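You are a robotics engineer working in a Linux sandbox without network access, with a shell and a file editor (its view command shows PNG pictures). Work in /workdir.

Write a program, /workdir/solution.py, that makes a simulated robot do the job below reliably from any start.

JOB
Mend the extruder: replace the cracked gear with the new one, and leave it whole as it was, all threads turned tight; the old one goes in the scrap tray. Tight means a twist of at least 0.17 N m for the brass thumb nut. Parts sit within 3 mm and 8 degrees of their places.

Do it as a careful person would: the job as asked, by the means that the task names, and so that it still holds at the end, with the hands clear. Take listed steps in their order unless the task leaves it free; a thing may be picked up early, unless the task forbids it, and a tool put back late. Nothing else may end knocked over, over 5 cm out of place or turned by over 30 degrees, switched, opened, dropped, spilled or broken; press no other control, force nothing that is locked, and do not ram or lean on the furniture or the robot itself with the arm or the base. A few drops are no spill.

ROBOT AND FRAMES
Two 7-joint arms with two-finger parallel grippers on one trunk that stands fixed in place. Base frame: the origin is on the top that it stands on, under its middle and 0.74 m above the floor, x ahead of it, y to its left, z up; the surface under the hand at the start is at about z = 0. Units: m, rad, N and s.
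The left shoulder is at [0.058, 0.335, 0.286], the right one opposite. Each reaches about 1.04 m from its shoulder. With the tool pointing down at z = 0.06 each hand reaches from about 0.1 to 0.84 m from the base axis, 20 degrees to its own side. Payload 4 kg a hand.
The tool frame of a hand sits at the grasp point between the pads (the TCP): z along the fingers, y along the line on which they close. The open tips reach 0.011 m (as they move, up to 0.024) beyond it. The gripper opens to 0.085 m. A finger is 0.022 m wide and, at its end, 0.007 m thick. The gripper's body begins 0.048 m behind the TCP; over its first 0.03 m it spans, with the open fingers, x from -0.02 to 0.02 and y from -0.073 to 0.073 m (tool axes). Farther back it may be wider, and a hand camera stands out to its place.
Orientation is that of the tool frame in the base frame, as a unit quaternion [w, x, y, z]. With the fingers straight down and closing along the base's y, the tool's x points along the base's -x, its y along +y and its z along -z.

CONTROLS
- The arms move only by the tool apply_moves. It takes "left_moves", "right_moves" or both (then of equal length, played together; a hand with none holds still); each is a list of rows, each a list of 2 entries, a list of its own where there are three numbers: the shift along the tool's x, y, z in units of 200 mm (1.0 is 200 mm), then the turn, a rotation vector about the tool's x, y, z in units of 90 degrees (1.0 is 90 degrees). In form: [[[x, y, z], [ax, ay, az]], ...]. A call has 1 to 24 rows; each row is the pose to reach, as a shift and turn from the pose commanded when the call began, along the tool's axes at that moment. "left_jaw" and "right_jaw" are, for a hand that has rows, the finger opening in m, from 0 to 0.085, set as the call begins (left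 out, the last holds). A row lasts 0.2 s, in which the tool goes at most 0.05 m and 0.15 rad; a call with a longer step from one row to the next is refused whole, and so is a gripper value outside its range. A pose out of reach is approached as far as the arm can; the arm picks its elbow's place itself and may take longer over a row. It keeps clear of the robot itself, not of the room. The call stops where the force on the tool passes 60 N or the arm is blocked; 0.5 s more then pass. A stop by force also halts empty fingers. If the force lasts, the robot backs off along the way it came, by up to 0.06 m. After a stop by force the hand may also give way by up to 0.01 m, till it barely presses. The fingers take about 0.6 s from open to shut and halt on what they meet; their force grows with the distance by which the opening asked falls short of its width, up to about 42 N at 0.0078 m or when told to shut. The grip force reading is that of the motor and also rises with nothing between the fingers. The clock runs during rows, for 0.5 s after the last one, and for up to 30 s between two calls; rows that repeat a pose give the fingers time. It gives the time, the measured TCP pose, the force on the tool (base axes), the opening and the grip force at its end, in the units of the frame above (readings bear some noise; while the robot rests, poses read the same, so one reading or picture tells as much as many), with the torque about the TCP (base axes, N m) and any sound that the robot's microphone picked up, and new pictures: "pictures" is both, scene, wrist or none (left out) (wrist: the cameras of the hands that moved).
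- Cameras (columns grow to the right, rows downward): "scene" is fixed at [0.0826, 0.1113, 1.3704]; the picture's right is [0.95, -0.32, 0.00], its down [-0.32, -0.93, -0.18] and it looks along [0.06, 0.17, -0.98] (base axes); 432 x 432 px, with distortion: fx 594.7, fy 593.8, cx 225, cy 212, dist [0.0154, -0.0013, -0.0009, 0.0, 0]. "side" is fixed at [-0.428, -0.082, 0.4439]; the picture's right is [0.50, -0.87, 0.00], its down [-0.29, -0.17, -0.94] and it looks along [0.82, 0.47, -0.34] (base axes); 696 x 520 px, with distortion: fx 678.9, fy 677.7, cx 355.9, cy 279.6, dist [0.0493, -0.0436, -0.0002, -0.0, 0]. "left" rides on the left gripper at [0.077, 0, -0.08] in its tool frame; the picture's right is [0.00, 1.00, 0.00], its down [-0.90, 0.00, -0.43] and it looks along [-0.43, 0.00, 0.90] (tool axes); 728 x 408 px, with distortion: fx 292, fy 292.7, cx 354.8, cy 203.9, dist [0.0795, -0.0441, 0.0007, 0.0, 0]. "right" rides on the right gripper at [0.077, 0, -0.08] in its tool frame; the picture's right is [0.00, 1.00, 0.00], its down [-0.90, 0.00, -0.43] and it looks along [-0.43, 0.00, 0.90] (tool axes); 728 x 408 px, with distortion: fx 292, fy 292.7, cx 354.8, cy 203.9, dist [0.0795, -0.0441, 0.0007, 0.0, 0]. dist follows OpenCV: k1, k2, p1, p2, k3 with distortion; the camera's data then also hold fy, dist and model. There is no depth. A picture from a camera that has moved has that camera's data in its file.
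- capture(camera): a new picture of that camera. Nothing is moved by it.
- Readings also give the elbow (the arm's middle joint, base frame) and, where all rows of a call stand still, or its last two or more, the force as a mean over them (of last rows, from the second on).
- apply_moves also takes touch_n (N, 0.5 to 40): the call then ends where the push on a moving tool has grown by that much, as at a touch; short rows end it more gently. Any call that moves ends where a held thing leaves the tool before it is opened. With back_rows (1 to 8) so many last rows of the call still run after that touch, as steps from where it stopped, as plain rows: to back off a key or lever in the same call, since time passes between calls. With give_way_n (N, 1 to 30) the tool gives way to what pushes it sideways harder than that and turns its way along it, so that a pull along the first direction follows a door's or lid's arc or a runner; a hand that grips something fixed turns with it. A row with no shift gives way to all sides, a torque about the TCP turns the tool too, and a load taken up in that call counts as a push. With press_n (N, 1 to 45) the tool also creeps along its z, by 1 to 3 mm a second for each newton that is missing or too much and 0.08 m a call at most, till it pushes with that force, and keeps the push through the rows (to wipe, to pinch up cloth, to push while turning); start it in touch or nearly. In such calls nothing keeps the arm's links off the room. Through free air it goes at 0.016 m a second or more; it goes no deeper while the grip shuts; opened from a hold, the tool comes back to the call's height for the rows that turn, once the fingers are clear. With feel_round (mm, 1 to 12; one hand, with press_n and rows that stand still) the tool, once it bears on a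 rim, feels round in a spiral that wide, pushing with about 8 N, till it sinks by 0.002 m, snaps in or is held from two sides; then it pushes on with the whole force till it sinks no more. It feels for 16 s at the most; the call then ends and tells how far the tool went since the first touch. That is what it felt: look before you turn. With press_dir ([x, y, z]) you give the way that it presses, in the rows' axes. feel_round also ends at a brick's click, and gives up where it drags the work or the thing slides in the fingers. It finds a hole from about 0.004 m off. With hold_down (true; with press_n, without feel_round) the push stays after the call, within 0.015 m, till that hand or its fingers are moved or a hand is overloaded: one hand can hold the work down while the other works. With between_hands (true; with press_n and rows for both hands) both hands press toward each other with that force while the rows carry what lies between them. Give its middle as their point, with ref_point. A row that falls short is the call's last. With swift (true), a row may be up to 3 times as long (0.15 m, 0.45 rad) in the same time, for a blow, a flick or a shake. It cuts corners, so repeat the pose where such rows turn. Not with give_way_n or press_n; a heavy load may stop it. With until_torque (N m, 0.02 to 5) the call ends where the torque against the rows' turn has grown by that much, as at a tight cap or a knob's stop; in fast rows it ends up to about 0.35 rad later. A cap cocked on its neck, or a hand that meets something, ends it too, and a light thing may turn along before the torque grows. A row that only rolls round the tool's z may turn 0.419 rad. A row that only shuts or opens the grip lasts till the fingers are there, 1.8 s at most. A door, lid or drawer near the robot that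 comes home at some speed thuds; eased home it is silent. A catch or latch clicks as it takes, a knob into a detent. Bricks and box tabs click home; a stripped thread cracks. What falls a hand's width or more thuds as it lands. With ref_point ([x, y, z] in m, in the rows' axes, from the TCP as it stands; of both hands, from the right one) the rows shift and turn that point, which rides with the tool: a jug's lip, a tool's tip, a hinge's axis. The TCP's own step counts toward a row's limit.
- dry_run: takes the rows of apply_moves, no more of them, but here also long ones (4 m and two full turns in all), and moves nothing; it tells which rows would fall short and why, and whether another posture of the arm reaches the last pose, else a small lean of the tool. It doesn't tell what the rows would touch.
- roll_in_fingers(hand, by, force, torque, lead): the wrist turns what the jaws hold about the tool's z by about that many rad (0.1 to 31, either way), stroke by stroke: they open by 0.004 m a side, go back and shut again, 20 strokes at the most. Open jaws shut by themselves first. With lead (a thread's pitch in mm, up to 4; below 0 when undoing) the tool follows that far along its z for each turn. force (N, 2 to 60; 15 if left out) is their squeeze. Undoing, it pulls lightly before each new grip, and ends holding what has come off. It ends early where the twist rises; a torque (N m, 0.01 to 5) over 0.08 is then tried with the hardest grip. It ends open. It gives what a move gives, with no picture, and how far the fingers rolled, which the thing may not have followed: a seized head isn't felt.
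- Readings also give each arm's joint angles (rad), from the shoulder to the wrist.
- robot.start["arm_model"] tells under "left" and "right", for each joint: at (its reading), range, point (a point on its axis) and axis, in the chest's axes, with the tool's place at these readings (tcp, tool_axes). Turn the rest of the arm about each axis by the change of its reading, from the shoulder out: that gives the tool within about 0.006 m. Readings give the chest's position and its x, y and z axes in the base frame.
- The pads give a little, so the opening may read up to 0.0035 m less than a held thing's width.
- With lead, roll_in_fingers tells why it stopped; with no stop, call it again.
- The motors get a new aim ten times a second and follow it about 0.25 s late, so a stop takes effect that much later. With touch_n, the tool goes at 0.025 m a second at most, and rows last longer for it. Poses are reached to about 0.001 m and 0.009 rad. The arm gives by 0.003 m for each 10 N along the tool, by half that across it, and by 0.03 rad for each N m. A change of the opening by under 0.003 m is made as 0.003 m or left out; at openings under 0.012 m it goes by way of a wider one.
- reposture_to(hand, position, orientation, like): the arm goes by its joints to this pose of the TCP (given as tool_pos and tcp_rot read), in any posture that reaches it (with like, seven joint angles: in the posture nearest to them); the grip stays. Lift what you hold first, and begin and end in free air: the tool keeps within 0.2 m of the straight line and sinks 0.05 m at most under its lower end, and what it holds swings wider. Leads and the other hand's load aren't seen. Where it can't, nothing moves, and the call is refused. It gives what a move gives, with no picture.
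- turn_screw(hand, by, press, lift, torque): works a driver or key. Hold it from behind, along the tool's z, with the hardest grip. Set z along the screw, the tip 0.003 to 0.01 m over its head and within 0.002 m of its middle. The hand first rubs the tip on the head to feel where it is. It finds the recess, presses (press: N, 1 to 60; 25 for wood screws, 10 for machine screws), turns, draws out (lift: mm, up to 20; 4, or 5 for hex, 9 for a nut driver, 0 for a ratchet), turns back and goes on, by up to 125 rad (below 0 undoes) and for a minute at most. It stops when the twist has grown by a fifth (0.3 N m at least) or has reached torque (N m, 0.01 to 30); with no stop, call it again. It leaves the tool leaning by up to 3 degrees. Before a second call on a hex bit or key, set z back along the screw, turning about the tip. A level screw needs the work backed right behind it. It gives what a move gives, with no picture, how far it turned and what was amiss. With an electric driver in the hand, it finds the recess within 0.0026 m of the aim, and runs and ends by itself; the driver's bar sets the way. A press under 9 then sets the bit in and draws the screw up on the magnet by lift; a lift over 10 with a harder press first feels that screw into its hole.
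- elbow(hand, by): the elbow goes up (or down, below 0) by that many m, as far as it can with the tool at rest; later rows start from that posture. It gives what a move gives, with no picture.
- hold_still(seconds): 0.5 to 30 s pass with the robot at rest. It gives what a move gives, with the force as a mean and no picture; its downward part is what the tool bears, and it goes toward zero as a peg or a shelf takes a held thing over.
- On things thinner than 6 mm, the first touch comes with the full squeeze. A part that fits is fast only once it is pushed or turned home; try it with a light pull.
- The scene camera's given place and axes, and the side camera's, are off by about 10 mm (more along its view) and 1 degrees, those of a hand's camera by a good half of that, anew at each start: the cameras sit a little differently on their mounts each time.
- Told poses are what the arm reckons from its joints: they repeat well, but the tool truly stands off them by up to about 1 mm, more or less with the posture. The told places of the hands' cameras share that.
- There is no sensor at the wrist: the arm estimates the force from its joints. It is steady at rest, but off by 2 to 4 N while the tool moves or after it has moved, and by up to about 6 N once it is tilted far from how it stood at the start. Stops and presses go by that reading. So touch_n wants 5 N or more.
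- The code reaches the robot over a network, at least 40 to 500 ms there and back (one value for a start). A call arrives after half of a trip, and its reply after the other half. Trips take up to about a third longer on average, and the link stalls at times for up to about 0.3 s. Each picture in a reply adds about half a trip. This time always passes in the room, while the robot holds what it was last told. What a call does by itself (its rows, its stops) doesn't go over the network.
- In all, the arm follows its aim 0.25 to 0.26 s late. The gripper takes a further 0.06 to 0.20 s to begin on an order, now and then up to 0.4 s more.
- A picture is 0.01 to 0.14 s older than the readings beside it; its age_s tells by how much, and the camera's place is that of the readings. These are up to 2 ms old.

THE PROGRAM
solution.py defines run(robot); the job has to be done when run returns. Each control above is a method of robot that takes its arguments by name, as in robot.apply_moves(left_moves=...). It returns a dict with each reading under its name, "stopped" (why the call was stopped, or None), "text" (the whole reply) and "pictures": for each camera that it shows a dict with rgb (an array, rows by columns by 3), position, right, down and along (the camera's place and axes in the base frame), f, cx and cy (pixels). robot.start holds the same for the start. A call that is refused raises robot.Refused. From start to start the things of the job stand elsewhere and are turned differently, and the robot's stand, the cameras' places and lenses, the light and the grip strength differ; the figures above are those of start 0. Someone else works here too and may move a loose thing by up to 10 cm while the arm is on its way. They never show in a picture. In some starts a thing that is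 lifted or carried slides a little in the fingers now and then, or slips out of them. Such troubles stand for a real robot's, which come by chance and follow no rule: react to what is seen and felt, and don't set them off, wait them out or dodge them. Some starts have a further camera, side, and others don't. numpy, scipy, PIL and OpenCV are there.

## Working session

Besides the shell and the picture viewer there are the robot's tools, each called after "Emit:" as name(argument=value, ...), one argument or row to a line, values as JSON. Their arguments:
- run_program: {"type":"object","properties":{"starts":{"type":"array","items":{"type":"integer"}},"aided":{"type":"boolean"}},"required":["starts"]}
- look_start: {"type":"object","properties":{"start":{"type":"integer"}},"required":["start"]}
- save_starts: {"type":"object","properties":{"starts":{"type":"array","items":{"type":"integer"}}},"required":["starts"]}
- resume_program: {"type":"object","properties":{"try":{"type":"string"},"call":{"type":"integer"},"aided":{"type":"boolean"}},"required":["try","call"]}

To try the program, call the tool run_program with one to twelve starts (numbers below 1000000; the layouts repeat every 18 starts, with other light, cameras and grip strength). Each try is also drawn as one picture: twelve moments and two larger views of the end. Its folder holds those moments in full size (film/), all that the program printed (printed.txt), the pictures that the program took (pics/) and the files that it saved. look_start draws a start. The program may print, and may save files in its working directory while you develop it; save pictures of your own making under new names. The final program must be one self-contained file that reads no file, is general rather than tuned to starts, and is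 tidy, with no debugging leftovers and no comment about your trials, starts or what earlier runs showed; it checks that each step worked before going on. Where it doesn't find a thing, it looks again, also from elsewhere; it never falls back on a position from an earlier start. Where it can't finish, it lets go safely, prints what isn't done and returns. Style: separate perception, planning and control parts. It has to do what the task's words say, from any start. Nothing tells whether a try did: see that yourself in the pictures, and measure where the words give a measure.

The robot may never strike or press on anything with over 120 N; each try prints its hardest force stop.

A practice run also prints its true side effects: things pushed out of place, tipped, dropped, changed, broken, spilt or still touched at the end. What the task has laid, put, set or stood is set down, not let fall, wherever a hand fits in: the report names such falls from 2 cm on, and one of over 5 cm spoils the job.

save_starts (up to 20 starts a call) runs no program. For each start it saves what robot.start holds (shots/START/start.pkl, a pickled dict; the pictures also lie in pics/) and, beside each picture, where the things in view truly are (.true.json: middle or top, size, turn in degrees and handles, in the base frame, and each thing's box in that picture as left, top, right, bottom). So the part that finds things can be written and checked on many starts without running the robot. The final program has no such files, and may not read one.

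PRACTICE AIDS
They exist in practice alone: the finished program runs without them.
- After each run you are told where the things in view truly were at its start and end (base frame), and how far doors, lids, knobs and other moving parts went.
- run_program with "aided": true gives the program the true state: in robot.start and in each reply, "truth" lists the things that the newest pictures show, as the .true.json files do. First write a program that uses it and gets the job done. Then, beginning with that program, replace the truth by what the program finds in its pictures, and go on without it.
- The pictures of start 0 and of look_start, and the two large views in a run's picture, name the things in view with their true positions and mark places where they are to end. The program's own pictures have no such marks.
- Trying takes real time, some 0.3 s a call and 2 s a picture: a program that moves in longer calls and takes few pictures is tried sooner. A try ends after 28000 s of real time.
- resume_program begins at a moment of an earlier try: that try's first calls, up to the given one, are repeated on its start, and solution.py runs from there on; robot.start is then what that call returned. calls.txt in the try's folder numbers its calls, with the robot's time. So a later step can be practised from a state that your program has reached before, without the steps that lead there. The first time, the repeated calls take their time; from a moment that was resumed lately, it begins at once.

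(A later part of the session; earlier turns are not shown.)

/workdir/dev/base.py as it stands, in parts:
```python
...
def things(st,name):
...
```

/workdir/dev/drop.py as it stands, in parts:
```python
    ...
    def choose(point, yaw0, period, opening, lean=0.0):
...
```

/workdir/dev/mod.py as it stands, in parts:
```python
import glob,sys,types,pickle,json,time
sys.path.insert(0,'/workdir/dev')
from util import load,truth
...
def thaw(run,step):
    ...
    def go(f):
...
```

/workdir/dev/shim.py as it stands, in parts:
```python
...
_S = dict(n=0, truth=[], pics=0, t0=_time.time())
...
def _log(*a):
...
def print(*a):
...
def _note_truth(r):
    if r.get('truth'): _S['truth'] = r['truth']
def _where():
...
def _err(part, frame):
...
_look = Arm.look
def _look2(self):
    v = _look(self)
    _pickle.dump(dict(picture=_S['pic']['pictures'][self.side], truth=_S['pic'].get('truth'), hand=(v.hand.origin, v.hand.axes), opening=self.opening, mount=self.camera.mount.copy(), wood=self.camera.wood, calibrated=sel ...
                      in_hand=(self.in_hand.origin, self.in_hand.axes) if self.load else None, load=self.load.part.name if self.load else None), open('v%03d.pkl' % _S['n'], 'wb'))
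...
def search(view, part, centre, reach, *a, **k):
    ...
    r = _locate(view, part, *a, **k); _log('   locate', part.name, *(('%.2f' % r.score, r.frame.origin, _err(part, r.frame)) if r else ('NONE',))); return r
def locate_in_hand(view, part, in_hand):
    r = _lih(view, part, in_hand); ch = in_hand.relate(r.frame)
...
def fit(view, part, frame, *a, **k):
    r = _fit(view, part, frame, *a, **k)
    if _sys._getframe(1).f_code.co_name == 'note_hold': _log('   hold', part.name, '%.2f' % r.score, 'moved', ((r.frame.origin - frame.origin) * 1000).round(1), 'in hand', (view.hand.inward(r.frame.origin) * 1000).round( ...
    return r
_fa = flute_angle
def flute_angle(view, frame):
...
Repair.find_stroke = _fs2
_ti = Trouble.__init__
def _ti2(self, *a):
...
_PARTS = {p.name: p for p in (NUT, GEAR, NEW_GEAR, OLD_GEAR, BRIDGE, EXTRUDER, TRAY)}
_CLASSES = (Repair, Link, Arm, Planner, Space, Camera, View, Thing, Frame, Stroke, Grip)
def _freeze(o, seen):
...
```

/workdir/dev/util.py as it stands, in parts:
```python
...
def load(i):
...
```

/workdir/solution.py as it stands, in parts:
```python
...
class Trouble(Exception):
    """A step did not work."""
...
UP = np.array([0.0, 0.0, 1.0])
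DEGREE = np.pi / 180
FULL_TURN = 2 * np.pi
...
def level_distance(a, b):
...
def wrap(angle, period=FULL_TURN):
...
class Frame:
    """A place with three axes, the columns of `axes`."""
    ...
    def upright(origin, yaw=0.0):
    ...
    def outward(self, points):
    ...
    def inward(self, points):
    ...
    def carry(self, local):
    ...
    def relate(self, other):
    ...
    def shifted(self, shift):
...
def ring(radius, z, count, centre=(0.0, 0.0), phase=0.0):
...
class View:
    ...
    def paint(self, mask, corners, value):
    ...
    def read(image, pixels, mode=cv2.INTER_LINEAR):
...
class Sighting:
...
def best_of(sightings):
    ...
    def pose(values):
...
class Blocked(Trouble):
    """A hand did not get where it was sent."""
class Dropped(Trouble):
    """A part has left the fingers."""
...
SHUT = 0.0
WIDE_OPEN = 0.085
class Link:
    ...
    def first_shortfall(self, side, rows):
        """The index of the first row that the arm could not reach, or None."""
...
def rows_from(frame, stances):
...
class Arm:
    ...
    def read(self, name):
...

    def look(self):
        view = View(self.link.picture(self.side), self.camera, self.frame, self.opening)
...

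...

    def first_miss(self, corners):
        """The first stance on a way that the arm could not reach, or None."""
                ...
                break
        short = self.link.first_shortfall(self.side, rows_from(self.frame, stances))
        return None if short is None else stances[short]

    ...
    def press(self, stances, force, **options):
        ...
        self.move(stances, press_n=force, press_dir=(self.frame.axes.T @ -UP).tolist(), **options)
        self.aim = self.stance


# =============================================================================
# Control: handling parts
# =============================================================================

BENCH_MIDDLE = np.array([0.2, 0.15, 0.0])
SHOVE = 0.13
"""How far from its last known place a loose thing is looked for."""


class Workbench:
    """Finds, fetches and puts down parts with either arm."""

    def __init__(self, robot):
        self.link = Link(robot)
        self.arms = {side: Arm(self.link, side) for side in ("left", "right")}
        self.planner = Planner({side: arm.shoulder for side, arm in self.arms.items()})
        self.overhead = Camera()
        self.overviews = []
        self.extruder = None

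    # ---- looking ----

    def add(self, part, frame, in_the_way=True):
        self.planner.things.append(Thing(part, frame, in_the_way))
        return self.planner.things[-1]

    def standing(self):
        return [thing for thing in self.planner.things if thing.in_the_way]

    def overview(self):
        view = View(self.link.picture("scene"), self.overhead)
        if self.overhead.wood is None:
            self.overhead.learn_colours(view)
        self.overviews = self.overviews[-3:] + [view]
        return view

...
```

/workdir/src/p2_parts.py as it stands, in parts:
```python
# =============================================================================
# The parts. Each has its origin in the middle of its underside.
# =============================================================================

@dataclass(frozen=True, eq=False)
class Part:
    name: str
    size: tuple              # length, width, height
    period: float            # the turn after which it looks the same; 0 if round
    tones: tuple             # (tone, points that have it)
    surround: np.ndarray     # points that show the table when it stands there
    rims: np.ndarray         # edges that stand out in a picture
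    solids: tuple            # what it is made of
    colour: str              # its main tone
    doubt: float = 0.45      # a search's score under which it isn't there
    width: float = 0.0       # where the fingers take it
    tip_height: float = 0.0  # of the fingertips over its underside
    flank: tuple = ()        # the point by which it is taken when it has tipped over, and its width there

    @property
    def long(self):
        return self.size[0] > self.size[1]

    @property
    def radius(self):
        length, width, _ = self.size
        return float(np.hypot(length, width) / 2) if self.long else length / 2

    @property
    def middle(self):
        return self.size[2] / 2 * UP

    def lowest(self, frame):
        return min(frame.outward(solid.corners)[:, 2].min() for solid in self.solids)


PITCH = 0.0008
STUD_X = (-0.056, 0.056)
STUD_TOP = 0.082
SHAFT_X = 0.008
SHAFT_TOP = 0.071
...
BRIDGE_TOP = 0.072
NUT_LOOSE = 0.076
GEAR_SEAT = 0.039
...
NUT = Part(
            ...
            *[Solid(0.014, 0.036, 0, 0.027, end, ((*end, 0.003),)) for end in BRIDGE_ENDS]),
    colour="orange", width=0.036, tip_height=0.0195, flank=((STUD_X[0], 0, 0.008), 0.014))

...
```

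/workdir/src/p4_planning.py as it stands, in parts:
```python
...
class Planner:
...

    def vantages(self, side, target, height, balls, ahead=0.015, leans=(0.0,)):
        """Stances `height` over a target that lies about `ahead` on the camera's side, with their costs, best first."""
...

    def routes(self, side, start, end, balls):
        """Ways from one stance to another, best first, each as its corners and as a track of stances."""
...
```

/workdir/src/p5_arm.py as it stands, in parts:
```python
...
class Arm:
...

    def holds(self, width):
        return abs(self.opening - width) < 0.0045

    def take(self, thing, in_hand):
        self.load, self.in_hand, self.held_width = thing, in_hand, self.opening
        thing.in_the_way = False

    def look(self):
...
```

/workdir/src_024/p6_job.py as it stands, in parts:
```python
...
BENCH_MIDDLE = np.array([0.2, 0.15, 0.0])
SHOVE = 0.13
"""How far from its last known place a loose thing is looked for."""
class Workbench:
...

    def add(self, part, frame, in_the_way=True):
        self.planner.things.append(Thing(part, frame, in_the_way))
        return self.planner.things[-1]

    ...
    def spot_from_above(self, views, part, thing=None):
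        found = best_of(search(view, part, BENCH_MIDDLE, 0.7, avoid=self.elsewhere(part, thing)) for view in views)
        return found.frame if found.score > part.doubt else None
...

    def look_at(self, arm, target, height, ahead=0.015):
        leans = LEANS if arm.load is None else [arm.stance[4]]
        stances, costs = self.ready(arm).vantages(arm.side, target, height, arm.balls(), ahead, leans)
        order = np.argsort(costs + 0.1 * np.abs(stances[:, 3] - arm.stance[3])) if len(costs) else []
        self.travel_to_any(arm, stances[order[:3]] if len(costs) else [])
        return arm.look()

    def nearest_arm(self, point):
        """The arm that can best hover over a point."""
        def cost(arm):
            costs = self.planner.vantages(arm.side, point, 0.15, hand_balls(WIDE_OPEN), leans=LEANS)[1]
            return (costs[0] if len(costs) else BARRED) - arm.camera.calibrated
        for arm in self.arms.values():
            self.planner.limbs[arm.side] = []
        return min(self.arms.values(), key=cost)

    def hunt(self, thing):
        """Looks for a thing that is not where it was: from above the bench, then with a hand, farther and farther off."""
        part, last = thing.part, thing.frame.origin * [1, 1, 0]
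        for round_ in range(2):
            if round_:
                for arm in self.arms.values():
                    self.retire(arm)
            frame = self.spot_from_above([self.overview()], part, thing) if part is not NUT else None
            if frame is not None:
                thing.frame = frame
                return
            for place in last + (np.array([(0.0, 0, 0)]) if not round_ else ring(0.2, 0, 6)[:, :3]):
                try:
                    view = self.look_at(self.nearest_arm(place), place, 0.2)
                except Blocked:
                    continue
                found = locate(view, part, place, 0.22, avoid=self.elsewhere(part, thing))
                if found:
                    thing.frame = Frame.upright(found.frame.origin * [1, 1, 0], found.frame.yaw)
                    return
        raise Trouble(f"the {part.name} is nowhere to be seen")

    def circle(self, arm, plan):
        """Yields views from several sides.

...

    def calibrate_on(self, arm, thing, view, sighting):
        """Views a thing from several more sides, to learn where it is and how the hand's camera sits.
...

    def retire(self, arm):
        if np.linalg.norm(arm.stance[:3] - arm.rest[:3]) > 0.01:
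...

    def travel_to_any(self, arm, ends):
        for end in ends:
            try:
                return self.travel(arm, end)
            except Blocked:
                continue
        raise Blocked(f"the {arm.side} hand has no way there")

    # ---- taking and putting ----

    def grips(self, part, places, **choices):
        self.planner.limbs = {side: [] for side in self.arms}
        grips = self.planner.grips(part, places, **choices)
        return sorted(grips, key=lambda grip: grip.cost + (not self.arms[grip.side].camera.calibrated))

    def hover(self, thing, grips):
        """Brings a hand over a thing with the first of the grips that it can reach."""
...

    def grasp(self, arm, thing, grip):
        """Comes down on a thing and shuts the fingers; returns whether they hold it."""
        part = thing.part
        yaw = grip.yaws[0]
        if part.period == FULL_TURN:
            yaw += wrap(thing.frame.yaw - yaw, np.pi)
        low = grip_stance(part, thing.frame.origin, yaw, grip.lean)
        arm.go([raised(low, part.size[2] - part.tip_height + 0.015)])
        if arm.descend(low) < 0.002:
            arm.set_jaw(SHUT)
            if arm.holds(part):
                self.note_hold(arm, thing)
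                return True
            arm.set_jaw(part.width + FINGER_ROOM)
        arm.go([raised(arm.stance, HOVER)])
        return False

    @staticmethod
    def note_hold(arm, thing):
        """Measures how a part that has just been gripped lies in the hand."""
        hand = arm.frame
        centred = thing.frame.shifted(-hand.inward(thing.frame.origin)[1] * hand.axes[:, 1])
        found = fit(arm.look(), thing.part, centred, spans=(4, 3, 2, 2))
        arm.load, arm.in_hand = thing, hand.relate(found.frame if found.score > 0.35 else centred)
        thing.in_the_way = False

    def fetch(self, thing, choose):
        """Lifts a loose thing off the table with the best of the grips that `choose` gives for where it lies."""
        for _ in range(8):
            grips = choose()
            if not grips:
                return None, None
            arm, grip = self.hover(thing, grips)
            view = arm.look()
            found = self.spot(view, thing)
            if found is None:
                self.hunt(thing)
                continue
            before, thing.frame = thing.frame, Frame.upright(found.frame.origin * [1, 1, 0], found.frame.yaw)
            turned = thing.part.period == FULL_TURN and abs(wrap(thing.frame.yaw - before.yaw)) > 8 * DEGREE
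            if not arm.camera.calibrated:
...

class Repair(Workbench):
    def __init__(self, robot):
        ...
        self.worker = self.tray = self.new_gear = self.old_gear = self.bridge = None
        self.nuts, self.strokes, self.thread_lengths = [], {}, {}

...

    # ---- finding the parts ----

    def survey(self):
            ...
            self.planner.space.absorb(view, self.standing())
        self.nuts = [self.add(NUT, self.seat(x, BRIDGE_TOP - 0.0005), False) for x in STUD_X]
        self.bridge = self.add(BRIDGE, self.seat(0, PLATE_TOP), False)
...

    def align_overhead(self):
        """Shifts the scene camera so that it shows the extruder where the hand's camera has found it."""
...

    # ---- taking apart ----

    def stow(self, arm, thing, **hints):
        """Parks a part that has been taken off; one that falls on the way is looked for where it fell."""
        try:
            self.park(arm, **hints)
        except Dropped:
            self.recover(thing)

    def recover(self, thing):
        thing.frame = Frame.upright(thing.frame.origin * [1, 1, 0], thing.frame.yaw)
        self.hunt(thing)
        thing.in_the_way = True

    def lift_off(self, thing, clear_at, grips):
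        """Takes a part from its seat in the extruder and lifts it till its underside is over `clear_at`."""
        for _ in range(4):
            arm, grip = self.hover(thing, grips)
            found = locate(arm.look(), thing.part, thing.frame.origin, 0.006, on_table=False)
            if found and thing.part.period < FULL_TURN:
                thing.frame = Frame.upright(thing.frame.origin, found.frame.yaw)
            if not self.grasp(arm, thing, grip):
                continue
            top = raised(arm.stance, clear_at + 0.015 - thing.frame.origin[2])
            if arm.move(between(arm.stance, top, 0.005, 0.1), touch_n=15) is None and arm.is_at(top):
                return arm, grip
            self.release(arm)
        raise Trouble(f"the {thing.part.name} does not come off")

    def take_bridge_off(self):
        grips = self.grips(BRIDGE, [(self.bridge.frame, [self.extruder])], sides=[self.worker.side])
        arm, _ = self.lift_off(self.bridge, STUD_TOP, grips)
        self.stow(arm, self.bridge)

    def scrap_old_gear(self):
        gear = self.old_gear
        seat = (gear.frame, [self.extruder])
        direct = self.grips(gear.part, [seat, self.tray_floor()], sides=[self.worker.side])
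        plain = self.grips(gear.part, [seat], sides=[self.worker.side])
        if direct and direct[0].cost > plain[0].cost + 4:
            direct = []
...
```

```bash
cd /workdir && python - <<'EOF'
def sub(s,old,new):
    assert s.count(old)==1,(s.count(old),old); return s.replace(old,new)
def span(s,a,b,new):
    i=s.index(a); j=s.index(b,i) if b else len(s); return s[:i]+new+s[j:]
open('/workdir/dev/ed.py','w').write('''def sub(s,old,new):
    assert s.count(old)==1,(s.count(old),old); return s.replace(old,new)
def span(s,a,b,new):
    i=s.index(a); j=s.index(b,i) if b else len(s); return s[:i]+new+s[j:]
import glob
class F:
    def __init__(f,k): f.p=glob.glob('/workdir/src/p%s_*.py'%k)[0] if isinstance(k,int) else k; f.s=open(f.p).read()
    def sub(f,a,b): f.s=sub(f.s,a,b); open(f.p,'w').write(f.s); return f
    def span(f,a,b,c): f.s=span(f.s,a,b,c); open(f.p,'w').write(f.s); return f
''')
p='/workdir/src/p2_parts.py'; s=open(p).read()
s=sub(s,'''and its width there
''','''and its width there
    topple: float = 62 * DEGREE  # the tilt up to which it falls back upright
''')
s=sub(s,'flank=((STUD_X[0], 0, 0.008), 0.014))','flank=((STUD_X[0], 0, 0.008), 0.014), topple=30 * DEGREE)')
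open(p,'w').write(s)

p='/workdir/src/p4_planning.py'; s=open(p).read()
s=span(s,'    def vantages(','    def routes(','''    def vantages(self, side, target, height, balls, ahead=0.015, leans=LEANS):
        """Stances about `height` over a target that lies `ahead` on the camera's side, and their costs, best first."""
        options = itertools.product(leans, (-0.02, 0, 0.04), (-0.05, 0, 0.05), self.yaws(side, target),
                                    (height, height + 0.06, max(height, ABOVE_ALL - target[2])))
        lean, more, aside, yaw, over = np.array(list(options)).T
        behind = ahead + more - over * np.tan(lean)
        stances = np.c_[target[0] - behind * np.cos(yaw) - aside * np.sin(yaw),
                        target[1] - behind * np.sin(yaw) + aside * np.cos(yaw), target[2] + over, yaw, lean]
        costs = (self.cost(side, stances, balls, strict=True) + 6 * (np.abs(more) + np.abs(aside)) + 2 * np.abs(lean)
                 + 2 * (over > height) + 15 * (over - height))
        order = [k for k in np.argsort(costs) if costs[k] < BARRED]
        return stances[order], costs[order]

''')
open(p,'w').write(s)

p='/workdir/src/p6_job.py'; s=open(p).read()
bench=s[:s.index('# =============================================================================\n# Control: the repair')]
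repair=s[len(bench):]
s=bench
s=span(s,'    def look_at(self','    def calibrate_on(','''    def look_at(self, arm, target, height, ahead=0.015):
        leans = LEANS if arm.load is None else [arm.stance[4]]
        stances, costs = self.ready(arm).vantages(arm.side, target, height, arm.balls(), ahead, leans)
        self.travel_to_any(arm, stances[np.argsort(costs + 0.1 * np.abs(stances[:, 3] - arm.stance[3]))])
        return arm.look()

    def nearest_arm(self, point, calibrated=False):
        """The arm that can best hover over a point."""
        def cost(arm):
            costs = self.planner.vantages(arm.side, point, 0.15, hand_balls(WIDE_OPEN))[1]
            return (costs[0] if len(costs) else BARRED) - arm.camera.calibrated * (2 * BARRED if calibrated else 1)
        self.unhindered()
        return min(self.arms.values(), key=cost)

    def circle(self, arm, plan):
        """Yields views from several sides.

        Each entry of the plan is a target, a height over it, and how far round the hand is to be, from 0 to 1."""
        sense = None
        for target, height, share in plan:
            stances, costs = self.ready(arm).vantages(arm.side, target, height, arm.balls())
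            if not len(costs):
                continue
            fair = costs < costs[0] + 1
            low, high = stances[fair, 3].min(), stances[fair, 3].max()
            middle, half = (low + high) / 2, min(high - low, 190 * DEGREE) / 2
            sense = sense or (1 if arm.stance[3] > middle else -1)
            wanted = middle + sense * half * (1 - 2 * share)
            try:
                self.travel_to_any(arm, stances[np.argsort(costs + np.abs(stances[:, 3] - wanted))])
            except Blocked:
                continue
            yield arm.look()

    def lookouts(self, thing):
        """Yields views in which to look for a lost thing, each with the middle and the reach of what it shows.

        They are from over its last place, then from above the whole bench, then from round about."""
        last = thing.frame.origin * [1, 1, 0]
        for view in self.circle(self.nearest_arm(last), [(last, 0.2, 0), (last, 0.2, 1)]):
            yield view, last, 0.25
        for arm in self.arms.values():
            self.retire(arm)
        yield self.overview(), BENCH_MIDDLE, BENCH_REACH
        for place in last + ring(0.22, 0, 6)[:, :3]:
            for view in self.circle(self.nearest_arm(place), [(place, 0.2, 0.5)]):
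                yield view, place, 0.25

    def hunt(self, thing):
        """Looks for a thing that stands on the table but not where it was; returns whether it has been found."""
        for view, centre, reach in self.lookouts(thing):
            found = search(view, thing.part, centre, reach, avoid=self.elsewhere(thing.part, thing))
            if found.score > 1.3 * thing.part.doubt:
                thing.frame = found.frame
                return True
        return False

    def leads(self, view, part, centre, reach, avoid):
        """Yields where a view may show a fallen part, likeliest first, each as places along one line of sight."""
        glimpses = [glimpse(view, part, centre, reach, True, avoid),
                    glimpse(view, part, self.extruder.frame.origin + PLATE_TOP * UP, 0.11, False, avoid)]
        glimpses[1].score *= 0.7
        for found in sorted(glimpses, key=lambda found: -found.score):
            if found.score > 0.1:
                eye, point = view.eye.origin, found.frame.outward(part.middle)
                avoid.append((point, part.radius))
                places = [eye + (point - eye) * (eye[2] - z) / (eye[2] - point[2]) for z in (0.015, 0.045, 0.075, 0.1)]
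                yield places[:1] + [place for place in places[1:] if self.extruder.distance(place) < 0.05]

    def track_down(self, thing):
        """The pose of a part that has fallen, however it lies."""
        part, avoid, doubtful = thing.part, [], []

        def without_twin(view):
            for other in self.standing():
                if other is not thing and other.part.solids is part.solids:
                    view.paint(view.clear, other.corners(), 0)
            return view

        for lookout, centre, reach in self.lookouts(thing):
            for places in self.leads(without_twin(lookout), part, centre, reach, avoid):
                target = np.mean(places, 0)
                plan = [(target, max(0.13 - target[2], 0.1), share) for share in (0, 0.5, 1)]
                views = [without_twin(view) for view in self.circle(self.nearest_arm(target, calibrated=True), plan)]
                if len(views) > 1:
                    doubtful.append(find_posture(views, part, places))
                    if doubtful[-1].score > 0.42:
                        return doubtful[-1].frame
        if doubtful and best_of(doubtful).score > 0.25:
            return best_of(doubtful).frame
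        raise Trouble(f"the {part.name} is nowhere to be seen")

''')
s=sub(s,'BENCH_MIDDLE, 0.7, avoid','BENCH_MIDDLE, BENCH_REACH, avoid')
s=sub(s,'SHOVE = 0.13','BENCH_REACH = 0.7\nSHOVE = 0.13')
s=sub(s,'''    def retire(self, arm):''','''    def unhindered(self):
        """The planner, for steps before which the other arm will be out of the way."""
        self.planner.limbs = {side: [] for side in self.arms}
        return self.planner

    def retire(self, arm):''')
s=span(s,'    def travel_to_any(','    def hover(','''    def travel_to_any(self, arm, ends):
        for end in [*ends[:1], *ends[2:30:9]]:
            try:
                return self.travel(arm, end)
            except Blocked:
                continue
        raise Blocked(f"the {arm.side} hand has no way there")

    # ---- taking and putting ----

    def grips(self, part, places, **choices):
        grips = self.unhindered().grips(part, places, **choices)
        return sorted(grips, key=lambda grip: grip.cost + (not self.arms[grip.side].camera.calibrated))

''')
s=span(s,'    def grasp(self',None,'''    def grasp(self, arm, thing, grip):
        """Comes down on an upright thing and shuts the fingers; returns whether they hold it."""
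        part, yaw = thing.part, grip.yaws[0]
        if part.long:
            yaw += wrap(thing.frame.yaw - yaw, np.pi)
        low = grip_stance(part, thing.frame.origin, yaw, grip.lean)
        arm.go([raised(low, part.size[2] - part.tip_height + 0.015)])
        if not arm.close_on(low, part.width):
            return False
        arm.take_measured(thing)
        return True

    def fetch(self, thing, choose):
        """Lifts a loose thing off the table with the best of the grips that `choose` gives for where it lies."""
        misses = 0
        for _ in range(10):
            grips = choose()
            if not grips:
                return None, None
            arm, grip = self.hover(thing, grips)
            view = arm.look()
            found = self.spot(view, thing)
            if found is None:
                misses += 1
                if misses > 1 or not self.hunt(thing):
                    self.recover(thing)
                continue
            before, thing.frame = thing.frame, Frame.upright(found.frame.origin * [1, 1, 0], found.frame.yaw)
            turned = thing.part.long and abs(wrap(thing.frame.yaw - before.yaw)) > 8 * DEGREE
            if not arm.camera.calibrated:
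                self.calibrate_on(arm, thing, view, found)
            elif level_distance(before.origin, thing.frame.origin) < 0.012 and not turned and self.grasp(arm, thing, grip):
                arm.go([raised(arm.stance, LIFT)])
                return arm, grip
        raise Trouble(f"the {thing.part.name} could not be picked up")

    def set_down(self, arm, place, yaw, lean):
        """Lowers the held part onto a place and lets go; returns False if it finds no footing there."""
        thing = arm.load
        low = laying_stance(thing.part, arm.in_hand, arm.opening, place, yaw, lean)
        self.travel(arm, raised(low, LIFT), then=[low, raised(low, HOVER)])
        if not 0 < arm.descend(raised(low, -0.008)) < 0.024:
            arm.go([raised(low, LIFT)])
            return False
        arm.release()
        thing.frame = thing.frame.shifted((place[2] - thing.part.lowest(thing.frame)) * UP)
        backed = arm.stance - np.r_[0.04 * thing.part.long * arm.frame.axes[:, 2], 0, 0]
        arm.go([backed, raised(backed, low[2] + HOVER - backed[2])])
        return True

    def lay_aside(self, arm, holds, near=None, shun=()):
        """Puts the held part on a bare place that suits this hold and the next; returns whether there was one."""
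        thing, tried = arm.load, list(shun)
        near = self.extruder.frame.origin if near is None else near
        while arm.load and len(tried) < len(shun) + 5:
            found = self.unhindered().parking(thing, holds, near, arm.stance[3], tried)
            if found is None:
                break
            frame, yaw = found
            tried.append(frame.origin)
            try:
                self.set_down(arm, frame.origin, yaw, holds[0].lean)
            except Blocked:
                continue
        return arm.load is None

    def park(self, arm, next_holds=(), near=None, shun=()):
        """Stands the held part on the table, if it can be at a place that suits the holds that come next."""
        hold = arm.hold_at(np.clip(level_lean(arm.in_hand), -35 * DEGREE, 35 * DEGREE))
        if not (self.lay_aside(arm, [hold, *next_holds], near, shun) or self.lay_aside(arm, [hold], near)
                or self.lay_aside(arm, [arm.hold_at(0.0)], near)):
            raise Trouble(f"there is no place to put the {arm.load.part.name} down")

    def fetch_for(self, thing, place, spare_lean, **choices):
        """Lifts a loose thing with a grip that serves at `place` too.

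        If none does, or only one that leans over `spare_lean` more than needed there, it moves the thing nearer first."""
        ideals = self.grips(thing.part, [place], **choices)
        if not ideals:
            raise Trouble(f"no hand reaches the place for the {thing.part.name}")
        ideal = ideals[0]

        def suited():
            return [grip for grip in self.grips(thing.part, [(thing.frame, [thing]), place], **choices)
                    if abs(grip.lean) <= abs(ideal.lean) + spare_lean and grip.cost < ideal.cost + 6]

        for _ in range(3):
            arm, grip = self.fetch(thing, suited)
            if arm:
                return arm, grip
            arm, _ = self.fetch(thing, lambda: self.grips(thing.part, [(thing.frame, [thing])]))
            if not arm:
                break
            lead = ideal.yaws[0] - place[0].yaw if thing.part.long else None
            self.park(arm, [Hold(ideal.side, ideal.lean, lead)], place[0].origin)
        raise Trouble(f"no hand can bring the {thing.part.name} to its place")

    # ---- after a fall ----

    def recover(self, thing, seat=None):
        """Finds a fallen part and stands it on the table, unless it has landed on `seat`; returns whether it has."""
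        failed = []
        for _ in range(12):
            try:
                self.empty_hands(thing)
                frame = thing.frame = self.track_down(thing)
                thing.in_the_way = True
                if frame.tilt < 14 * DEGREE:
                    if seat and (np.abs(frame.origin - seat.origin) < [0.003, 0.003, 0.005]).all():
                        thing.frame = seat if thing.part.long else Frame.upright(seat.origin, frame.yaw)
                        return True
                    apart = all(other.distance(frame.origin) > 0.005 for other in self.standing() if other is not thing)
                    if apart and frame.origin[2] < 0.004:
                        thing.frame = Frame.upright(frame.origin * [1, 1, 0], frame.yaw)
                        return False
                arm = self.pinch(thing, failed)
                if arm:
                    failed = []
                    self.turn_up(arm)
            except (Dropped, Blocked):
                continue
        raise Trouble(f"the {thing.part.name} could not be stood up again")

    def empty_hands(self, thing):
        """Puts a part down that is still between the fingers after it has slipped."""
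        for arm in self.arms.values():
            if arm.fumbled:
                arm.fumbled = False
                arm.set_jaw(SHUT)
                if arm.opening > 0.005:
                    arm.take(thing, arm.in_hand)
                if not arm.ease_up(0.02) and arm.load:
                    arm.release()
                    arm.go([raised(arm.stance, 0.03)])
            if arm.load:
                self.park(arm)

    def pinch(self, thing, failed):
        """Lifts a part that lies anyhow; returns the arm that holds it, or None. Stances tried are added to `failed`."""
        options, width = self.unhindered().pinches(thing, failed)
        if not options:
            raise Trouble(f"no hand reaches the {thing.part.name}")
        for side, low in [*options[:1], *options[1:20:3]]:
            arm = self.arms[side]
            failed.append(low)
            try:
                self.travel(arm, raised(low, HOVER), width + FINGER_ROOM, then=[low])
            except Blocked:
                continue
            if not arm.close_on(low, width, slack=0.004):
                break
            arm.take(thing, arm.frame.relate(thing.frame))
            if arm.ease_up(HOVER):
                return arm
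            arm.release()
            arm.go([raised(low, HOVER)])
            break
        return None

    def turn_up(self, arm):
        """Lets go of a part at a lean from which it falls upright, or from its head onto its side.

        If no lean does that, it is laid where a hand can take it at a steeper one."""
        part, level, now = arm.load.part, level_lean(arm.in_hand), arm.stance[4]
        on_its_head = arm.frame.carry(arm.in_hand).tilt > 160 * DEGREE
        for most in np.array([45, 35, 55, 60, 25, 10]) * DEGREE:
            lean = np.clip(level, -most, min(most, STEEP_LEANS[-1]))
            if abs(lean - level) < (106 * DEGREE if on_its_head else part.topple):
                if self.lay_aside(arm, [arm.hold_at(lean)]):
                    return
        hold = Hold(arm.side, now, yaw_lead(arm.in_hand, now))
        topward = hold.lead + np.pi * (level > now)
        for (lean, about), side in itertools.product(((45, 0), (-55, np.pi), (35, 0), (-45, np.pi)), self.arms):
            if self.lay_aside(arm, [hold, Hold(side, lean * DEGREE, topward + about)]):
                return
        if not self.lay_aside(arm, [arm.hold_at(np.clip(level, -TIPPED, TIPPED))]):
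            self.park(arm)


''')
open('/workdir/src/p6_bench.py','w').write(s)

s=repair
s=span(s,'# ====','class Repair','''# =============================================================================
# Control: turning a nut
# =============================================================================

MOST_TWIST = 0.55
"""The twist, in N m, at which tightening ends even if the pads do not slide."""
LIGHT_GRIP = NUT.width - 0.002
PULL = 0.003


class Winder:
    """Turns a nut on its stud, stroke by stroke. `base` follows the middle of the nut's underside."""

    def __init__(self, arm, stroke, base):
        self.arm, self.stroke, self.base = arm, stroke, base
        self.thread = 0.0

    @property
    def width(self):
        return self.stroke.high - self.stroke.low

    @property
    def middle(self):
        return (self.stroke.low + self.stroke.high) / 2

    def stance(self, yaw, rise=0.0):
        return grip_stance(NUT, self.base + rise * UP, yaw, self.stroke.lean)

    def arc(self, start, end, rise=0.0, step=None):
        """The stances that take the fingers round the nut from one yaw to another."""
        count = int(abs(end - start) / (step or (0.14 if abs(self.stroke.lean) > DEGREE else 0.4))) + 1
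        return [self.stance(start + share * (end - start), share * rise) for share in np.arange(1, count + 1) / count]

    def try_out(self):
        """Narrows the stroke to what the arm can do, with a margin; returns whether enough is left."""
        margin, middle = 5 * DEGREE, self.middle
        ends = [self.stroke.low - margin, self.stroke.high + margin]
        for k, lift in itertools.product((0, 1), (0, 0.018)):
            stances = raised(np.array([self.stance(middle), *self.arc(middle, ends[k], step=5 * DEGREE)]), lift)
            short = self.arm.first_shortfall(stances)
            ends[k] = stances[-1 if short is None else max(short - 1, 0), 3]
        self.stroke.low, self.stroke.high = ends[0] + margin, ends[1] - margin
        return self.width > 1.5 * FLUTE

    def come_down(self):
        for _ in range(3):
            if self.arm.descend(self.stance(self.middle)) < 0.002:
                return
            self.arm.go([self.stance(self.middle, 0.02)])
        raise Trouble("the fingers do not get round the nut")

    def play(self, stances, jaw, **options):
        """Plays a stroke. If the arm does not get to its end, later ones are shorter."""
        stopped = self.arm.move(stances, jaw, **options) or ""
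        reached = self.arm.stance[3]
        if not stopped and stances[-1][3] > reached + 3 * DEGREE:
            self.stroke.high = reached - 2 * DEGREE
        if not stopped and stances[-1][3] < reached - 3 * DEGREE:
            self.stroke.low = reached + 2 * DEGREE
        if "passed its limit" in stopped or self.width < FLUTE:
            raise Blocked("the fingers could not go round the nut")
        return stopped

    def swing(self, yaw):
        """Lets go of the nut and turns the open fingers round it."""
        here = self.arm.aim[3]
        self.play([self.stance(here)] * 3 + self.arc(here, yaw), NUT.width + FINGER_ROOM, strained=True)
        end = self.stance(np.clip(yaw, self.stroke.low, self.stroke.high))
        if not self.arm.is_at(end, 0.002):
            self.arm.go([end])

    def wind(self, sense, jaw, pull=False):
        """One stroke: off if `sense` is 1, on if it is -1. Returns whether the nut then follows a light pull."""
        self.swing(self.stroke.low if sense > 0 else self.stroke.high)
        start, end = (self.stroke.low, self.stroke.high)[::sense]
        rise = np.clip(self.base[2] + PITCH * (end - start) / FULL_TURN, NUT_TIGHT, NUT_LOOSE + 0.001) - self.base[2]
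        stances = [self.stance(start)] * 3 + self.arc(start, end, rise) + [self.stance(end, rise + PULL)] * 2 * pull
        self.play(stances, jaw)
        if not self.arm.holds(NUT.width):
            self.arm.fumbled = True
            raise Dropped("the nut is not between the fingers")
        self.base = self.base + rise * UP
        return pull and stances[-1][2] - self.arm.stance[2] < PULL / 2

    def unscrew(self, nut):
        """Turns the nut till it comes off, and lifts it clear. The first time, that tells its thread's length."""
        arm, turned = self.arm, 0.0
        self.come_down()
        while turned < 12 * FULL_TURN:
            turned += self.width
            if not self.wind(1, SHUT, pull=bool(turned + self.thread > 3 * FULL_TURN)):
                continue
            nut.frame = Frame.upright(self.base + PULL * UP)
            arm.take_measured(nut)
            known, self.thread = self.thread, self.thread or turned
            if arm.ease_up(0.009):
                arm.move(raised(np.array(self.arc(self.stroke.high, self.middle)), 0.012))
                arm.go([raised(arm.stance, 0.02)])
                return arm
            self.thread = known
            arm.release()
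        raise Trouble("the nut does not come off")

    def catch(self):
        """Turns the loose nut till its thread holds against a pull; returns how far that surely has gone."""
        turned = 0.0
        for _ in range(int(6 * FULL_TURN / self.width)):
            turned += self.width
            if self.wind(-1, LIGHT_GRIP, pull=bool(turned > FULL_TURN)):
                self.base, turned = np.r_[self.base[:2], NUT_LOOSE], FULL_TURN / 2
            elif turned > FULL_TURN:
                return turned
        raise Trouble("the nut does not catch on its thread")

    def screw_on(self):
        self.come_down()
        turned, stalls = self.catch(), 0
        while stalls < 2:
            if turned > self.thread + 4 * FULL_TURN:
                raise Trouble("the nut does not get tight")
            if not stalls:
                turned += self.width
                self.wind(-1, LIGHT_GRIP)
            if turned >= self.thread:
                stalls = stalls + 1 if self.tighten() else 0
        self.swing(self.middle)
        self.arm.go([raised(self.arm.stance, 0.03)])

    def tighten(self):
        """Turns the nut on by a flute and a half with the hardest grip, and returns whether it has stalled.

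        These pads slide round the nut only at about 0.4 N m, so one that is seen to stand still is tight."""
        arm, start = self.arm, self.middle + 0.75 * FLUTE
        self.swing(start)
        before = arm.look()
        arm.set_jaw(SHUT)
        stances = self.arc(start, start - 1.5 * FLUTE, step=5 * DEGREE)
        stopped = self.play(stances, None, strained=True, until_torque=MOST_TWIST)
        gripped = arm.holds(NUT.width)
        arm.set_jaw(NUT.width + FINGER_ROOM, strained=True)
        self.swing(start)
        return gripped and (stillness(before, arm.look(), self.base) > 0.5 or "torque" in stopped)


# =============================================================================
# Control: the repair
# =============================================================================

''')
s=sub(s,'self.nuts, self.strokes, self.thread_lengths = [], {}, {}','self.nuts, self.winders = [], {}')
s=sub(s,'''    # ---- finding the parts ----
''','''    def assembly(self):
        """The extruder and the parts that are on it."""
        return [thing for thing in self.standing() if thing is self.extruder or thing.frame.origin[2] > 0.03]

    # ---- finding the parts ----
''')
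s=sub(s,'''            if found is None:
                self.hunt(self.extruder)
                continue
''','''            if found is None:
                self.hunt(self.extruder)
                continue
''')
s=span(s,'        self.nuts = [self.add(NUT','    def align_overhead','''        self.nuts = [self.add(NUT, self.seat(x, NUT_TIGHT)) for x in STUD_X]
        self.bridge = self.add(BRIDGE, self.seat(0, PLATE_TOP))
        self.old_gear = self.add(OLD_GEAR, self.seat(SHAFT_X, GEAR_SEAT))

    def discover(self, part):
        frame = self.spot_from_above(self.overviews[::-1] or [self.overview()], part)
        if frame is None:
            sought = Thing(part, Frame.upright(BENCH_MIDDLE))
            if not self.hunt(sought):
                raise Trouble(f"the {part.name} is nowhere to be seen")
            frame = sought.frame
        return self.add(part, frame)

''')
s=span(s,'    # ---- taking apart ----',None,'''    # ---- taking apart ----

    def take_off(self, thing, seat, lift, stow):
        """Lifts a part from its seat and stows it, again if it slips back. It ends standing on the table or in the tray."""
        for _ in range(6):
            try:
                arm = lift()
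                if stow(arm) or self.spot(arm.look(), thing, (0.02,)):
                    return
            except Dropped:
                pass
            if not self.recover(thing, seat):
                return
        raise Trouble(f"the {thing.part.name} keeps slipping back")

    def lift_off(self, thing, grips):
        """Takes a part off its pins and returns the arm that holds it."""
        seat = thing.frame.origin
        for _ in range(4):
            arm, grip = self.hover(thing, grips)
            if not thing.part.long:
                found = search(arm.look(), thing.part, seat, 0.003, on_table=False)
                thing.frame = Frame.upright(seat, found.frame.yaw)
            if not self.grasp(arm, thing, grip):
                continue
            top = raised(arm.stance, STUD_TOP + 0.015 - seat[2])
            if arm.ease_up(top[2] - arm.stance[2]):
                return arm
            arm.release()
            thing.frame = Frame.upright(seat, thing.frame.yaw)
            arm.go([top])
        raise Trouble(f"the {thing.part.name} does not come off")

    def reach_nut(self, index, z):
        """Brings the hand over a nut on its stud, and returns the winder for it."""
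        arm, base = self.worker, self.seat(STUD_X[index], z).origin
        known = [self.winders[index]] if index in self.winders else []
        strokes = [] if known else self.unhindered().strokes(arm.side, base, self.assembly())[:6]
        for winder in known + [Winder(arm, stroke, base) for stroke in strokes]:
            winder.base = base
            low = winder.stance(winder.middle)
            try:
                self.travel(arm, raised(low, 0.03), NUT.width + FINGER_ROOM, then=[low])
            except Blocked:
                continue
            if known or winder.try_out():
                self.winders[index] = winder
                return winder
        raise Trouble("no hand has room to turn the nut")

    def bridge_grips(self):
        return self.grips(BRIDGE, [(self.bridge.frame, self.assembly())], sides=[self.worker.side])

    def bridge_berth(self):
        """Points along the best place to put the bridge down, which the nuts are to leave free."""
        for grip in self.bridge_grips()[:1]:
            hold = Hold(grip.side, grip.lean, grip.yaws[0] - self.bridge.frame.yaw)
            found = self.planner.parking(self.bridge, [hold], self.extruder.frame.origin, grip.yaws[0])
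            if found:
                return list(found[0].outward([(x, 0, 0) for x in (-0.05, 0, 0.05)]))
        return []

    def take_nut_off(self, index):
        nut, berth = self.nuts[index], self.bridge_berth()
        self.take_off(nut, self.seat(STUD_X[index], NUT_LOOSE),
                      lambda: self.reach_nut(index, nut.frame.origin[2]).unscrew(nut), lambda arm: self.park(arm, shun=berth))

    def take_bridge_off(self):
        self.take_off(self.bridge, self.bridge.frame, lambda: self.lift_off(self.bridge, self.bridge_grips()), self.park)

    def scrap_old_gear(self):
        gear, sides = self.old_gear, [self.worker.side]
        seat = (gear.frame, self.assembly())
        plain = self.grips(gear.part, [seat], sides=sides)
        direct = [grip for grip in self.grips(gear.part, [seat, self.tray_floor()], sides=sides)
                  if grip.cost < plain[0].cost + 4]

        def pass_on(arm):
            holds = [Hold(grip.side, grip.lean) for grip in self.grips(gear.part, [self.tray_floor()])[:1]]
            self.park(arm, holds, (self.extruder.frame.origin + self.tray.frame.origin) / 2)

        self.take_off(gear, gear.frame, lambda: self.lift_off(gear, direct or plain), self.put_in_tray if direct else pass_on)
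        for _ in range(6):
            if self.in_tray(gear.frame):
                return
            try:
                arm, _ = self.fetch_for(gear, self.tray_floor(), np.pi)
                if self.put_in_tray(arm):
                    return
            except Dropped:
                pass
            self.recover(gear)
        raise Trouble("the cracked gear is not in the tray")

    def tray_floor(self):
        return self.tray.frame.shifted(TRAY_FLOOR * UP), [self.tray, self.old_gear]

    def in_tray(self, frame):
        return bool((np.abs(self.tray.frame.inward(frame.origin)[:2]) < 0.035).all())

    def see_tray(self, arm):
        """Measures the tray's place anew; returns the view."""
        for _ in range(3):
            view = self.look_at(arm, self.tray.frame.origin, 0.2, ahead=0.03)
            if arm.load:
                view.paint(view.clear, Thing(arm.load.part, arm.frame.carry(arm.in_hand)).corners(0.003), 0)
            found = search(view, TRAY, self.tray.frame.origin, SHOVE, avoid=self.elsewhere(TRAY, self.tray))
            if found.score < 0.5:
                self.hunt(self.tray)
                continue
            before, self.tray.frame = self.tray.frame, fit(view, TRAY, found.frame, spans=(8, 5, 3, 2)).frame
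            if level_distance(before.origin, found.frame.origin) < 0.04:
                return view
        raise Trouble("the scrap tray could not be measured")

    def put_in_tray(self, arm):
        """Stands the cracked gear in the tray, or else on the table; returns whether it is then seen in the tray."""
        gear, lean = self.old_gear, arm.stance[4]
        try:
            self.see_tray(arm)
            floor, ignore = self.tray_floor()
            yaws = self.planner.yaws(arm.side, floor.origin)
            costs = self.planner.visit_cost(arm.side, grip_stance(GEAR, floor.origin, yaws, lean), GEAR.width, ignore)
            self.set_down(arm, floor.origin, yaws[np.argmin(costs + 0.1 * np.abs(yaws - arm.stance[3]))], lean)
        except Blocked:
            pass
        if arm.load:
            self.park(arm, near=self.tray.frame.origin)
            return False
        found = search(self.see_tray(arm), GEAR, self.tray_floor()[0].origin, 0.04, on_table=False)
        gear.frame = found.frame
        return found.score > GEAR.doubt and self.in_tray(found.frame)

    # ---- putting together ----

    def put_on(self, thing, seat, mouth, sink, yaw=None, leans=LEANS):
        """Brings a loose part onto its pins, whose tops are at `mouth`; `sink` works it down if it stops short."""
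        depth = mouth - seat.origin[2]
        clear = max(depth + 0.012, EXTRUDER.size[2] + 0.015 - seat.origin[2])
        for attempt in range(8):
            try:
                arm, grip = self.fetch_for(thing, (seat, self.assembly()), DEGREE, sides=[self.worker.side], leans=leans)

                def seated():
                    aim = grip.yaws[1] if yaw is None else yaw
                    if thing.part.long:
                        aim += wrap(seat.yaw + yaw_lead(arm.in_hand, grip.lean) - aim)
                    return placing_stance(arm.in_hand, seat.origin, aim)

                self.travel(arm, raised(seated(), clear), then=[seated()])
                if not arm.check_hold() and attempt % 3 < 2:
                    self.park(arm)
                    continue
                low = seated()
                arm.go([raised(low, depth + 0.006)])
                arm.descend(raised(low, -0.004))
                if not sink(arm, lambda: arm.stance[2] - low[2]) and arm.ease_up(low[2] + clear - arm.stance[2]):
                    self.park(arm)
                    continue
                arm.release()
                arm.go([raised(low, 0.03)])
                thing.frame = Frame.upright(seat.origin, thing.frame.yaw)
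                if sits_at(arm.look(), thing.part, thing.frame):
                    return
            except (Dropped, Blocked):
                pass
            if self.recover(thing, seat):
                return
        raise Trouble(f"the {thing.part.name} does not go on")

    @staticmethod
    def feel_down(arm, gap, enough=0.0018):
        for radius in (3, 5):
            if gap() > enough:
                arm.press([arm.stance] * 2, 8, feel_round=radius)
        return gap() <= enough

    def mesh(self, arm, gap):
        """Feels the gear onto its shaft, then turns it by a tooth or so, till it drops in beside the pinion."""
        if not self.feel_down(arm, gap, 0.012):
            return False
        sense = 1 if arm.stance[3] < self.planner.facing(arm.side, arm.stance) else -1
        for _ in range(7):
            if gap() < 0.0018:
                return True
            base = arm.frame.carry(arm.in_hand).origin
            turns = (1, 2, 3, 3, 3) if gap() > 0.007 else (0, 0, 0, 0, 0)
            arm.press([placing_stance(arm.in_hand, base, arm.stance[3] + sense * k * DEGREE) for k in turns], 5)
        return gap() < 0.0018

    def fit_new_gear(self):
        self.put_on(self.new_gear, self.seat(SHAFT_X, GEAR_SEAT), SHAFT_TOP, self.mesh)

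    def fit_bridge(self):
        self.put_on(self.bridge, self.seat(0, PLATE_TOP), STUD_TOP, self.feel_down)

    def put_nut_on(self, index):
        nut, winder, seat = self.nuts[index], self.winders[index], self.seat(STUD_X[index], NUT_LOOSE)
        on_stud = False
        for _ in range(3):
            if not on_stud:
                self.put_on(nut, seat, STUD_TOP, self.feel_down, winder.middle, [winder.stroke.lean])
            try:
                self.reach_nut(index, NUT_LOOSE).screw_on()
            except Dropped:
                on_stud = self.recover(nut, seat)
                continue
            nut.frame = self.seat(STUD_X[index], NUT_TIGHT)
            return
        raise Trouble("the nut does not stay on its stud")

    # ---- ending ----

    def stand_down(self):
        """Sets down whatever is held, and takes the hands away."""
        for arm in self.arms.values():
            try:
                if arm.load:
                    self.park(arm)
                elif arm.stance[2] < 0.125:
                    arm.set_jaw(max(arm.opening, NUT.width + FINGER_ROOM))
                    arm.go([raised(arm.stance, 0.03)])
                self.retire(arm)
            except Trouble as trouble:
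                print(f"The {arm.side} hand stays where it is: {trouble}.")


def run(robot):
    repair = Repair(robot)
    steps = repair.steps()
    for done, (name, step) in enumerate(steps):
        try:
            step()
        except Trouble as trouble:
            print(f"Stopped while {name}: {trouble}.")
            print("Not done: " + ", ".join(name for name, _ in steps[done:]) + ".")
            break
        print(f"Done: {name}.")
    repair.stand_down()
''')
open('/workdir/src/p7_job.py','w').write(s)
import os; os.remove(p)
import sys; sys.path.insert(0,'/workdir/dev')
from ed import F
F(2).sub('NUT_LOOSE = 0.076','NUT_TIGHT = 0.0715\nNUT_LOOSE = 0.076')
F(3).sub('def locate_in_hand(','''def sits_at(view, part, frame):
    """Whether a part is seen in this pose."""
    found = fit(view, part, frame, spans=(4, 3, 2, 2))
    return found.score > 0.35 and level_distance(found.frame.origin, frame.origin) < 0.002


def locate_in_hand(''')
F(6).sub('''    def add(self, part, frame, in_the_way=True):
        self.planner.things.append(Thing(part, frame, in_the_way))''','''    def add(self, part, frame):
        self.planner.things.append(Thing(part, frame))''')
f=F(5)
f.span('    def holds(self, width)','    def look(self)','''    def holds(self, width):
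        return abs(self.opening - width) < 0.0045

    def hold_at(self, lean):
        return Hold(self.side, lean, yaw_lead(self.in_hand, lean) if self.load.part.long else None)

''')
f.sub('''        short = self.link.first_shortfall(self.side, rows_from(self.frame, stances))
''','''        short = self.first_shortfall(stances)
''').sub('''    def first_miss(self''','''    def first_shortfall(self, stances):
        return self.link.first_shortfall(self.side, rows_from(self.frame, stances))

    def first_miss(self''')
f.span('''        self.aim = self.stance
''',None,'''        self.aim = self.stance

    def close_on(self, low, width, slack=0.002):
        """Comes down and shuts the fingers. Returns whether they hold something so wide; if not, it backs off."""
        if self.descend(low) < slack:
            self.set_jaw(SHUT)
            if self.holds(width):
                return True
            self.set_jaw(width + FINGER_ROOM)
        self.go([raised(low, HOVER)])
        return False

    def take(self, thing, in_hand):
        self.load, self.in_hand, self.held_width = thing, in_hand, self.opening
        thing.in_the_way = False

    def take_measured(self, thing):
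        """Measures how an upright part that has just been gripped lies in the hand."""
        hand = self.frame
        centred = thing.frame.shifted(-hand.inward(thing.frame.origin)[1] * hand.axes[:, 1])
        found = fit(self.look(), thing.part, centred, spans=(4, 3, 2, 2))
        self.take(thing, hand.relate(found.frame if found.score > 0.35 else centred))

    def check_hold(self):
        """Measures anew how the held part lies in the hand; returns whether it is still well held."""
        found = locate_in_hand(self.look(), self.load.part, self.in_hand)
        change = self.in_hand.relate(found.frame)
        if found.score > 0.35:
            self.in_hand = found.frame
        return found.score > 0.35 and np.linalg.norm(change.origin) < 0.003 and change.tilt < 4 * DEGREE

    def release(self):
        thing, self.load = self.load, None
        thing.frame, thing.in_the_way = self.frame.carry(self.in_hand), True
        self.set_jaw(self.held_width + FINGER_ROOM, strained=True)


''')
# shim
f=F('/workdir/dev/shim.py')
f.sub("== 'note_hold': _log('   hold',","in ('take_measured', 'sits_at'): _log('   ' + _sys._getframe(1).f_code.co_name,")
f.span('_fa = flute_angle','_ti = Trouble','''_still = stillness
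def stillness(before, after, base):
    r = _still(before, after, base)
    ys = [[t['yaw'] for t in v.truth or [] if 'nut' in t['name'] and level_distance(base, t['centre']) < 0.01] for v in (before, after)]
    _log('   still %.2f' % r, before.n, after.n, 'true', *ys); return r
_fs = Winder.try_out
def _fs2(self):
    r = _fs(self); s = self.stroke; _log('   stroke lean %.0f from %.0f to %.0f' % (s.lean / DEGREE, s.low / DEGREE, s.high / DEGREE)); return r
Winder.try_out = _fs2
_fp = find_posture
def find_posture(views, part, centres):
    r = _fp(views, part, centres)
    _log('   posture', part.name, '%.2f' % r.score, [v.n for v in views], r.frame.outward(part.middle), 'tilt %.0f' % (r.frame.tilt / DEGREE), 'low %.1f' % (1000 * part.lowest(r.frame)), _err(part, r.frame))
    _pickle.dump(dict(views=[v.n for v in views], part=part.name, centres=centres), open('q%03d.pkl' % _S['n'], 'wb')); return r
''')
f.sub("    v = _look(self)\n","    v = _look(self); v.n, v.truth = _S['n'], _S['pic'].get('truth')\n")
f.sub('Stroke, Grip)','Stroke, Grip, Winder)')
f.sub("    if r.get('truth'): _S['truth'] = r['truth']","    if r.get('truth') or r.get('pictures'): _S['truth'] = r.get('truth') or []")
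EOF
./build.sh dev && python -m pyflakes solution.py 2>/dev/null | head; python -c "
import sys; sys.path.insert(0,'/workdir/dev')
from mod import *
import time
for run in ['024_start%d'%k for k in (1,3,4,8,9,10,11,13,16,17,2,25)]+['018_start6','018_start12','018_start14']:
    R=thaw(run,1)
    for t in R.planner.things: t.in_the_way=True
    t=time.time(); b=R.bridge_berth(); out=[]
    for k in (0,1):
        f=R.planner.parking(R.nuts[k],[Hold('right',0.)],R.extruder.frame.origin,0.5,b); out.append(f[0].origin[:2]); R.nuts[k].frame=f[0]
    g=R.bridge_grips()[0]; b2=R.bridge_berth()
    print(run,round(g.lean/DEGREE),b[1][:2] if b else None,b2[1][:2] if b2 else None,*out,round(time.time()-t,1))
"
```

```text
2357 solution.py
024_start1 0 [0.1626 0.088 ] [0.1426 0.048 ] [0.2026 0.188 ] [0.2826 0.228 ] 2.1
024_start3 0 [0.1701 0.0864] [0.1501 0.0664] [0.2501 0.1264] [0.1901 0.3064] 2.0
024_start4 0 [0.2056 0.0991] [0.2256 0.0791] [0.2656 0.1791] [0.1456 0.0191] 2.0
024_start8 0 [0.2383 0.1669] [0.2383 0.1469] [0.1383 0.0669] [0.3183 0.2469] 2.1
024_start9 0 [0.1883 0.0995] [0.1483 0.0595] [0.2083 0.2995] [0.2483 0.1795] 2.0
024_start10 0 [0.2955 0.2208] [0.3155 0.2208] [0.2555 0.2808] [0.1355 0.0808] 2.0
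024_start11 0 [0.2404 0.152 ] [0.2604 0.132 ] [0.1604 0.072 ] [0.3204 0.212 ] 2.0
024_start13 0 [0.1873 0.2666] [0.1873 0.2666] [0.1873 0.3466] [0.1473 0.1266] 1.8
024_start16 0 [0.2214 0.1303] [0.2414 0.1503] [0.1414 0.0503] [0.2014 0.2703] 2.0
024_start17 0 [0.2897 0.2965] [0.2897 0.2965] [0.0097 0.1165] [0.5497 0.1365] 1.9
024_start2 0 [0.2282 0.2408] [0.2282 0.2808] [0.2282 0.1408] [0.2282 0.0608] 2.0
024_start25 0 [0.2285 0.1299] [0.2285 0.1299] [0.2085 0.2499] [0.2085 0.0299] 1.9
018_start6 0 [-0.0536  0.1967] [-0.0536  0.1967] [0.1864 0.3167] [0.2064 0.2767] 2.0
018_start12 0 [0.2054 0.3036] [0.2054 0.3036] [0.1254 0.0636] [ 0.1654 -0.0164] 2.1
018_start14 -10 [0.2109 0.1199] [0.1909 0.0999] [0.2709 0.2199] [0.2709 0.2999] 2.1
```

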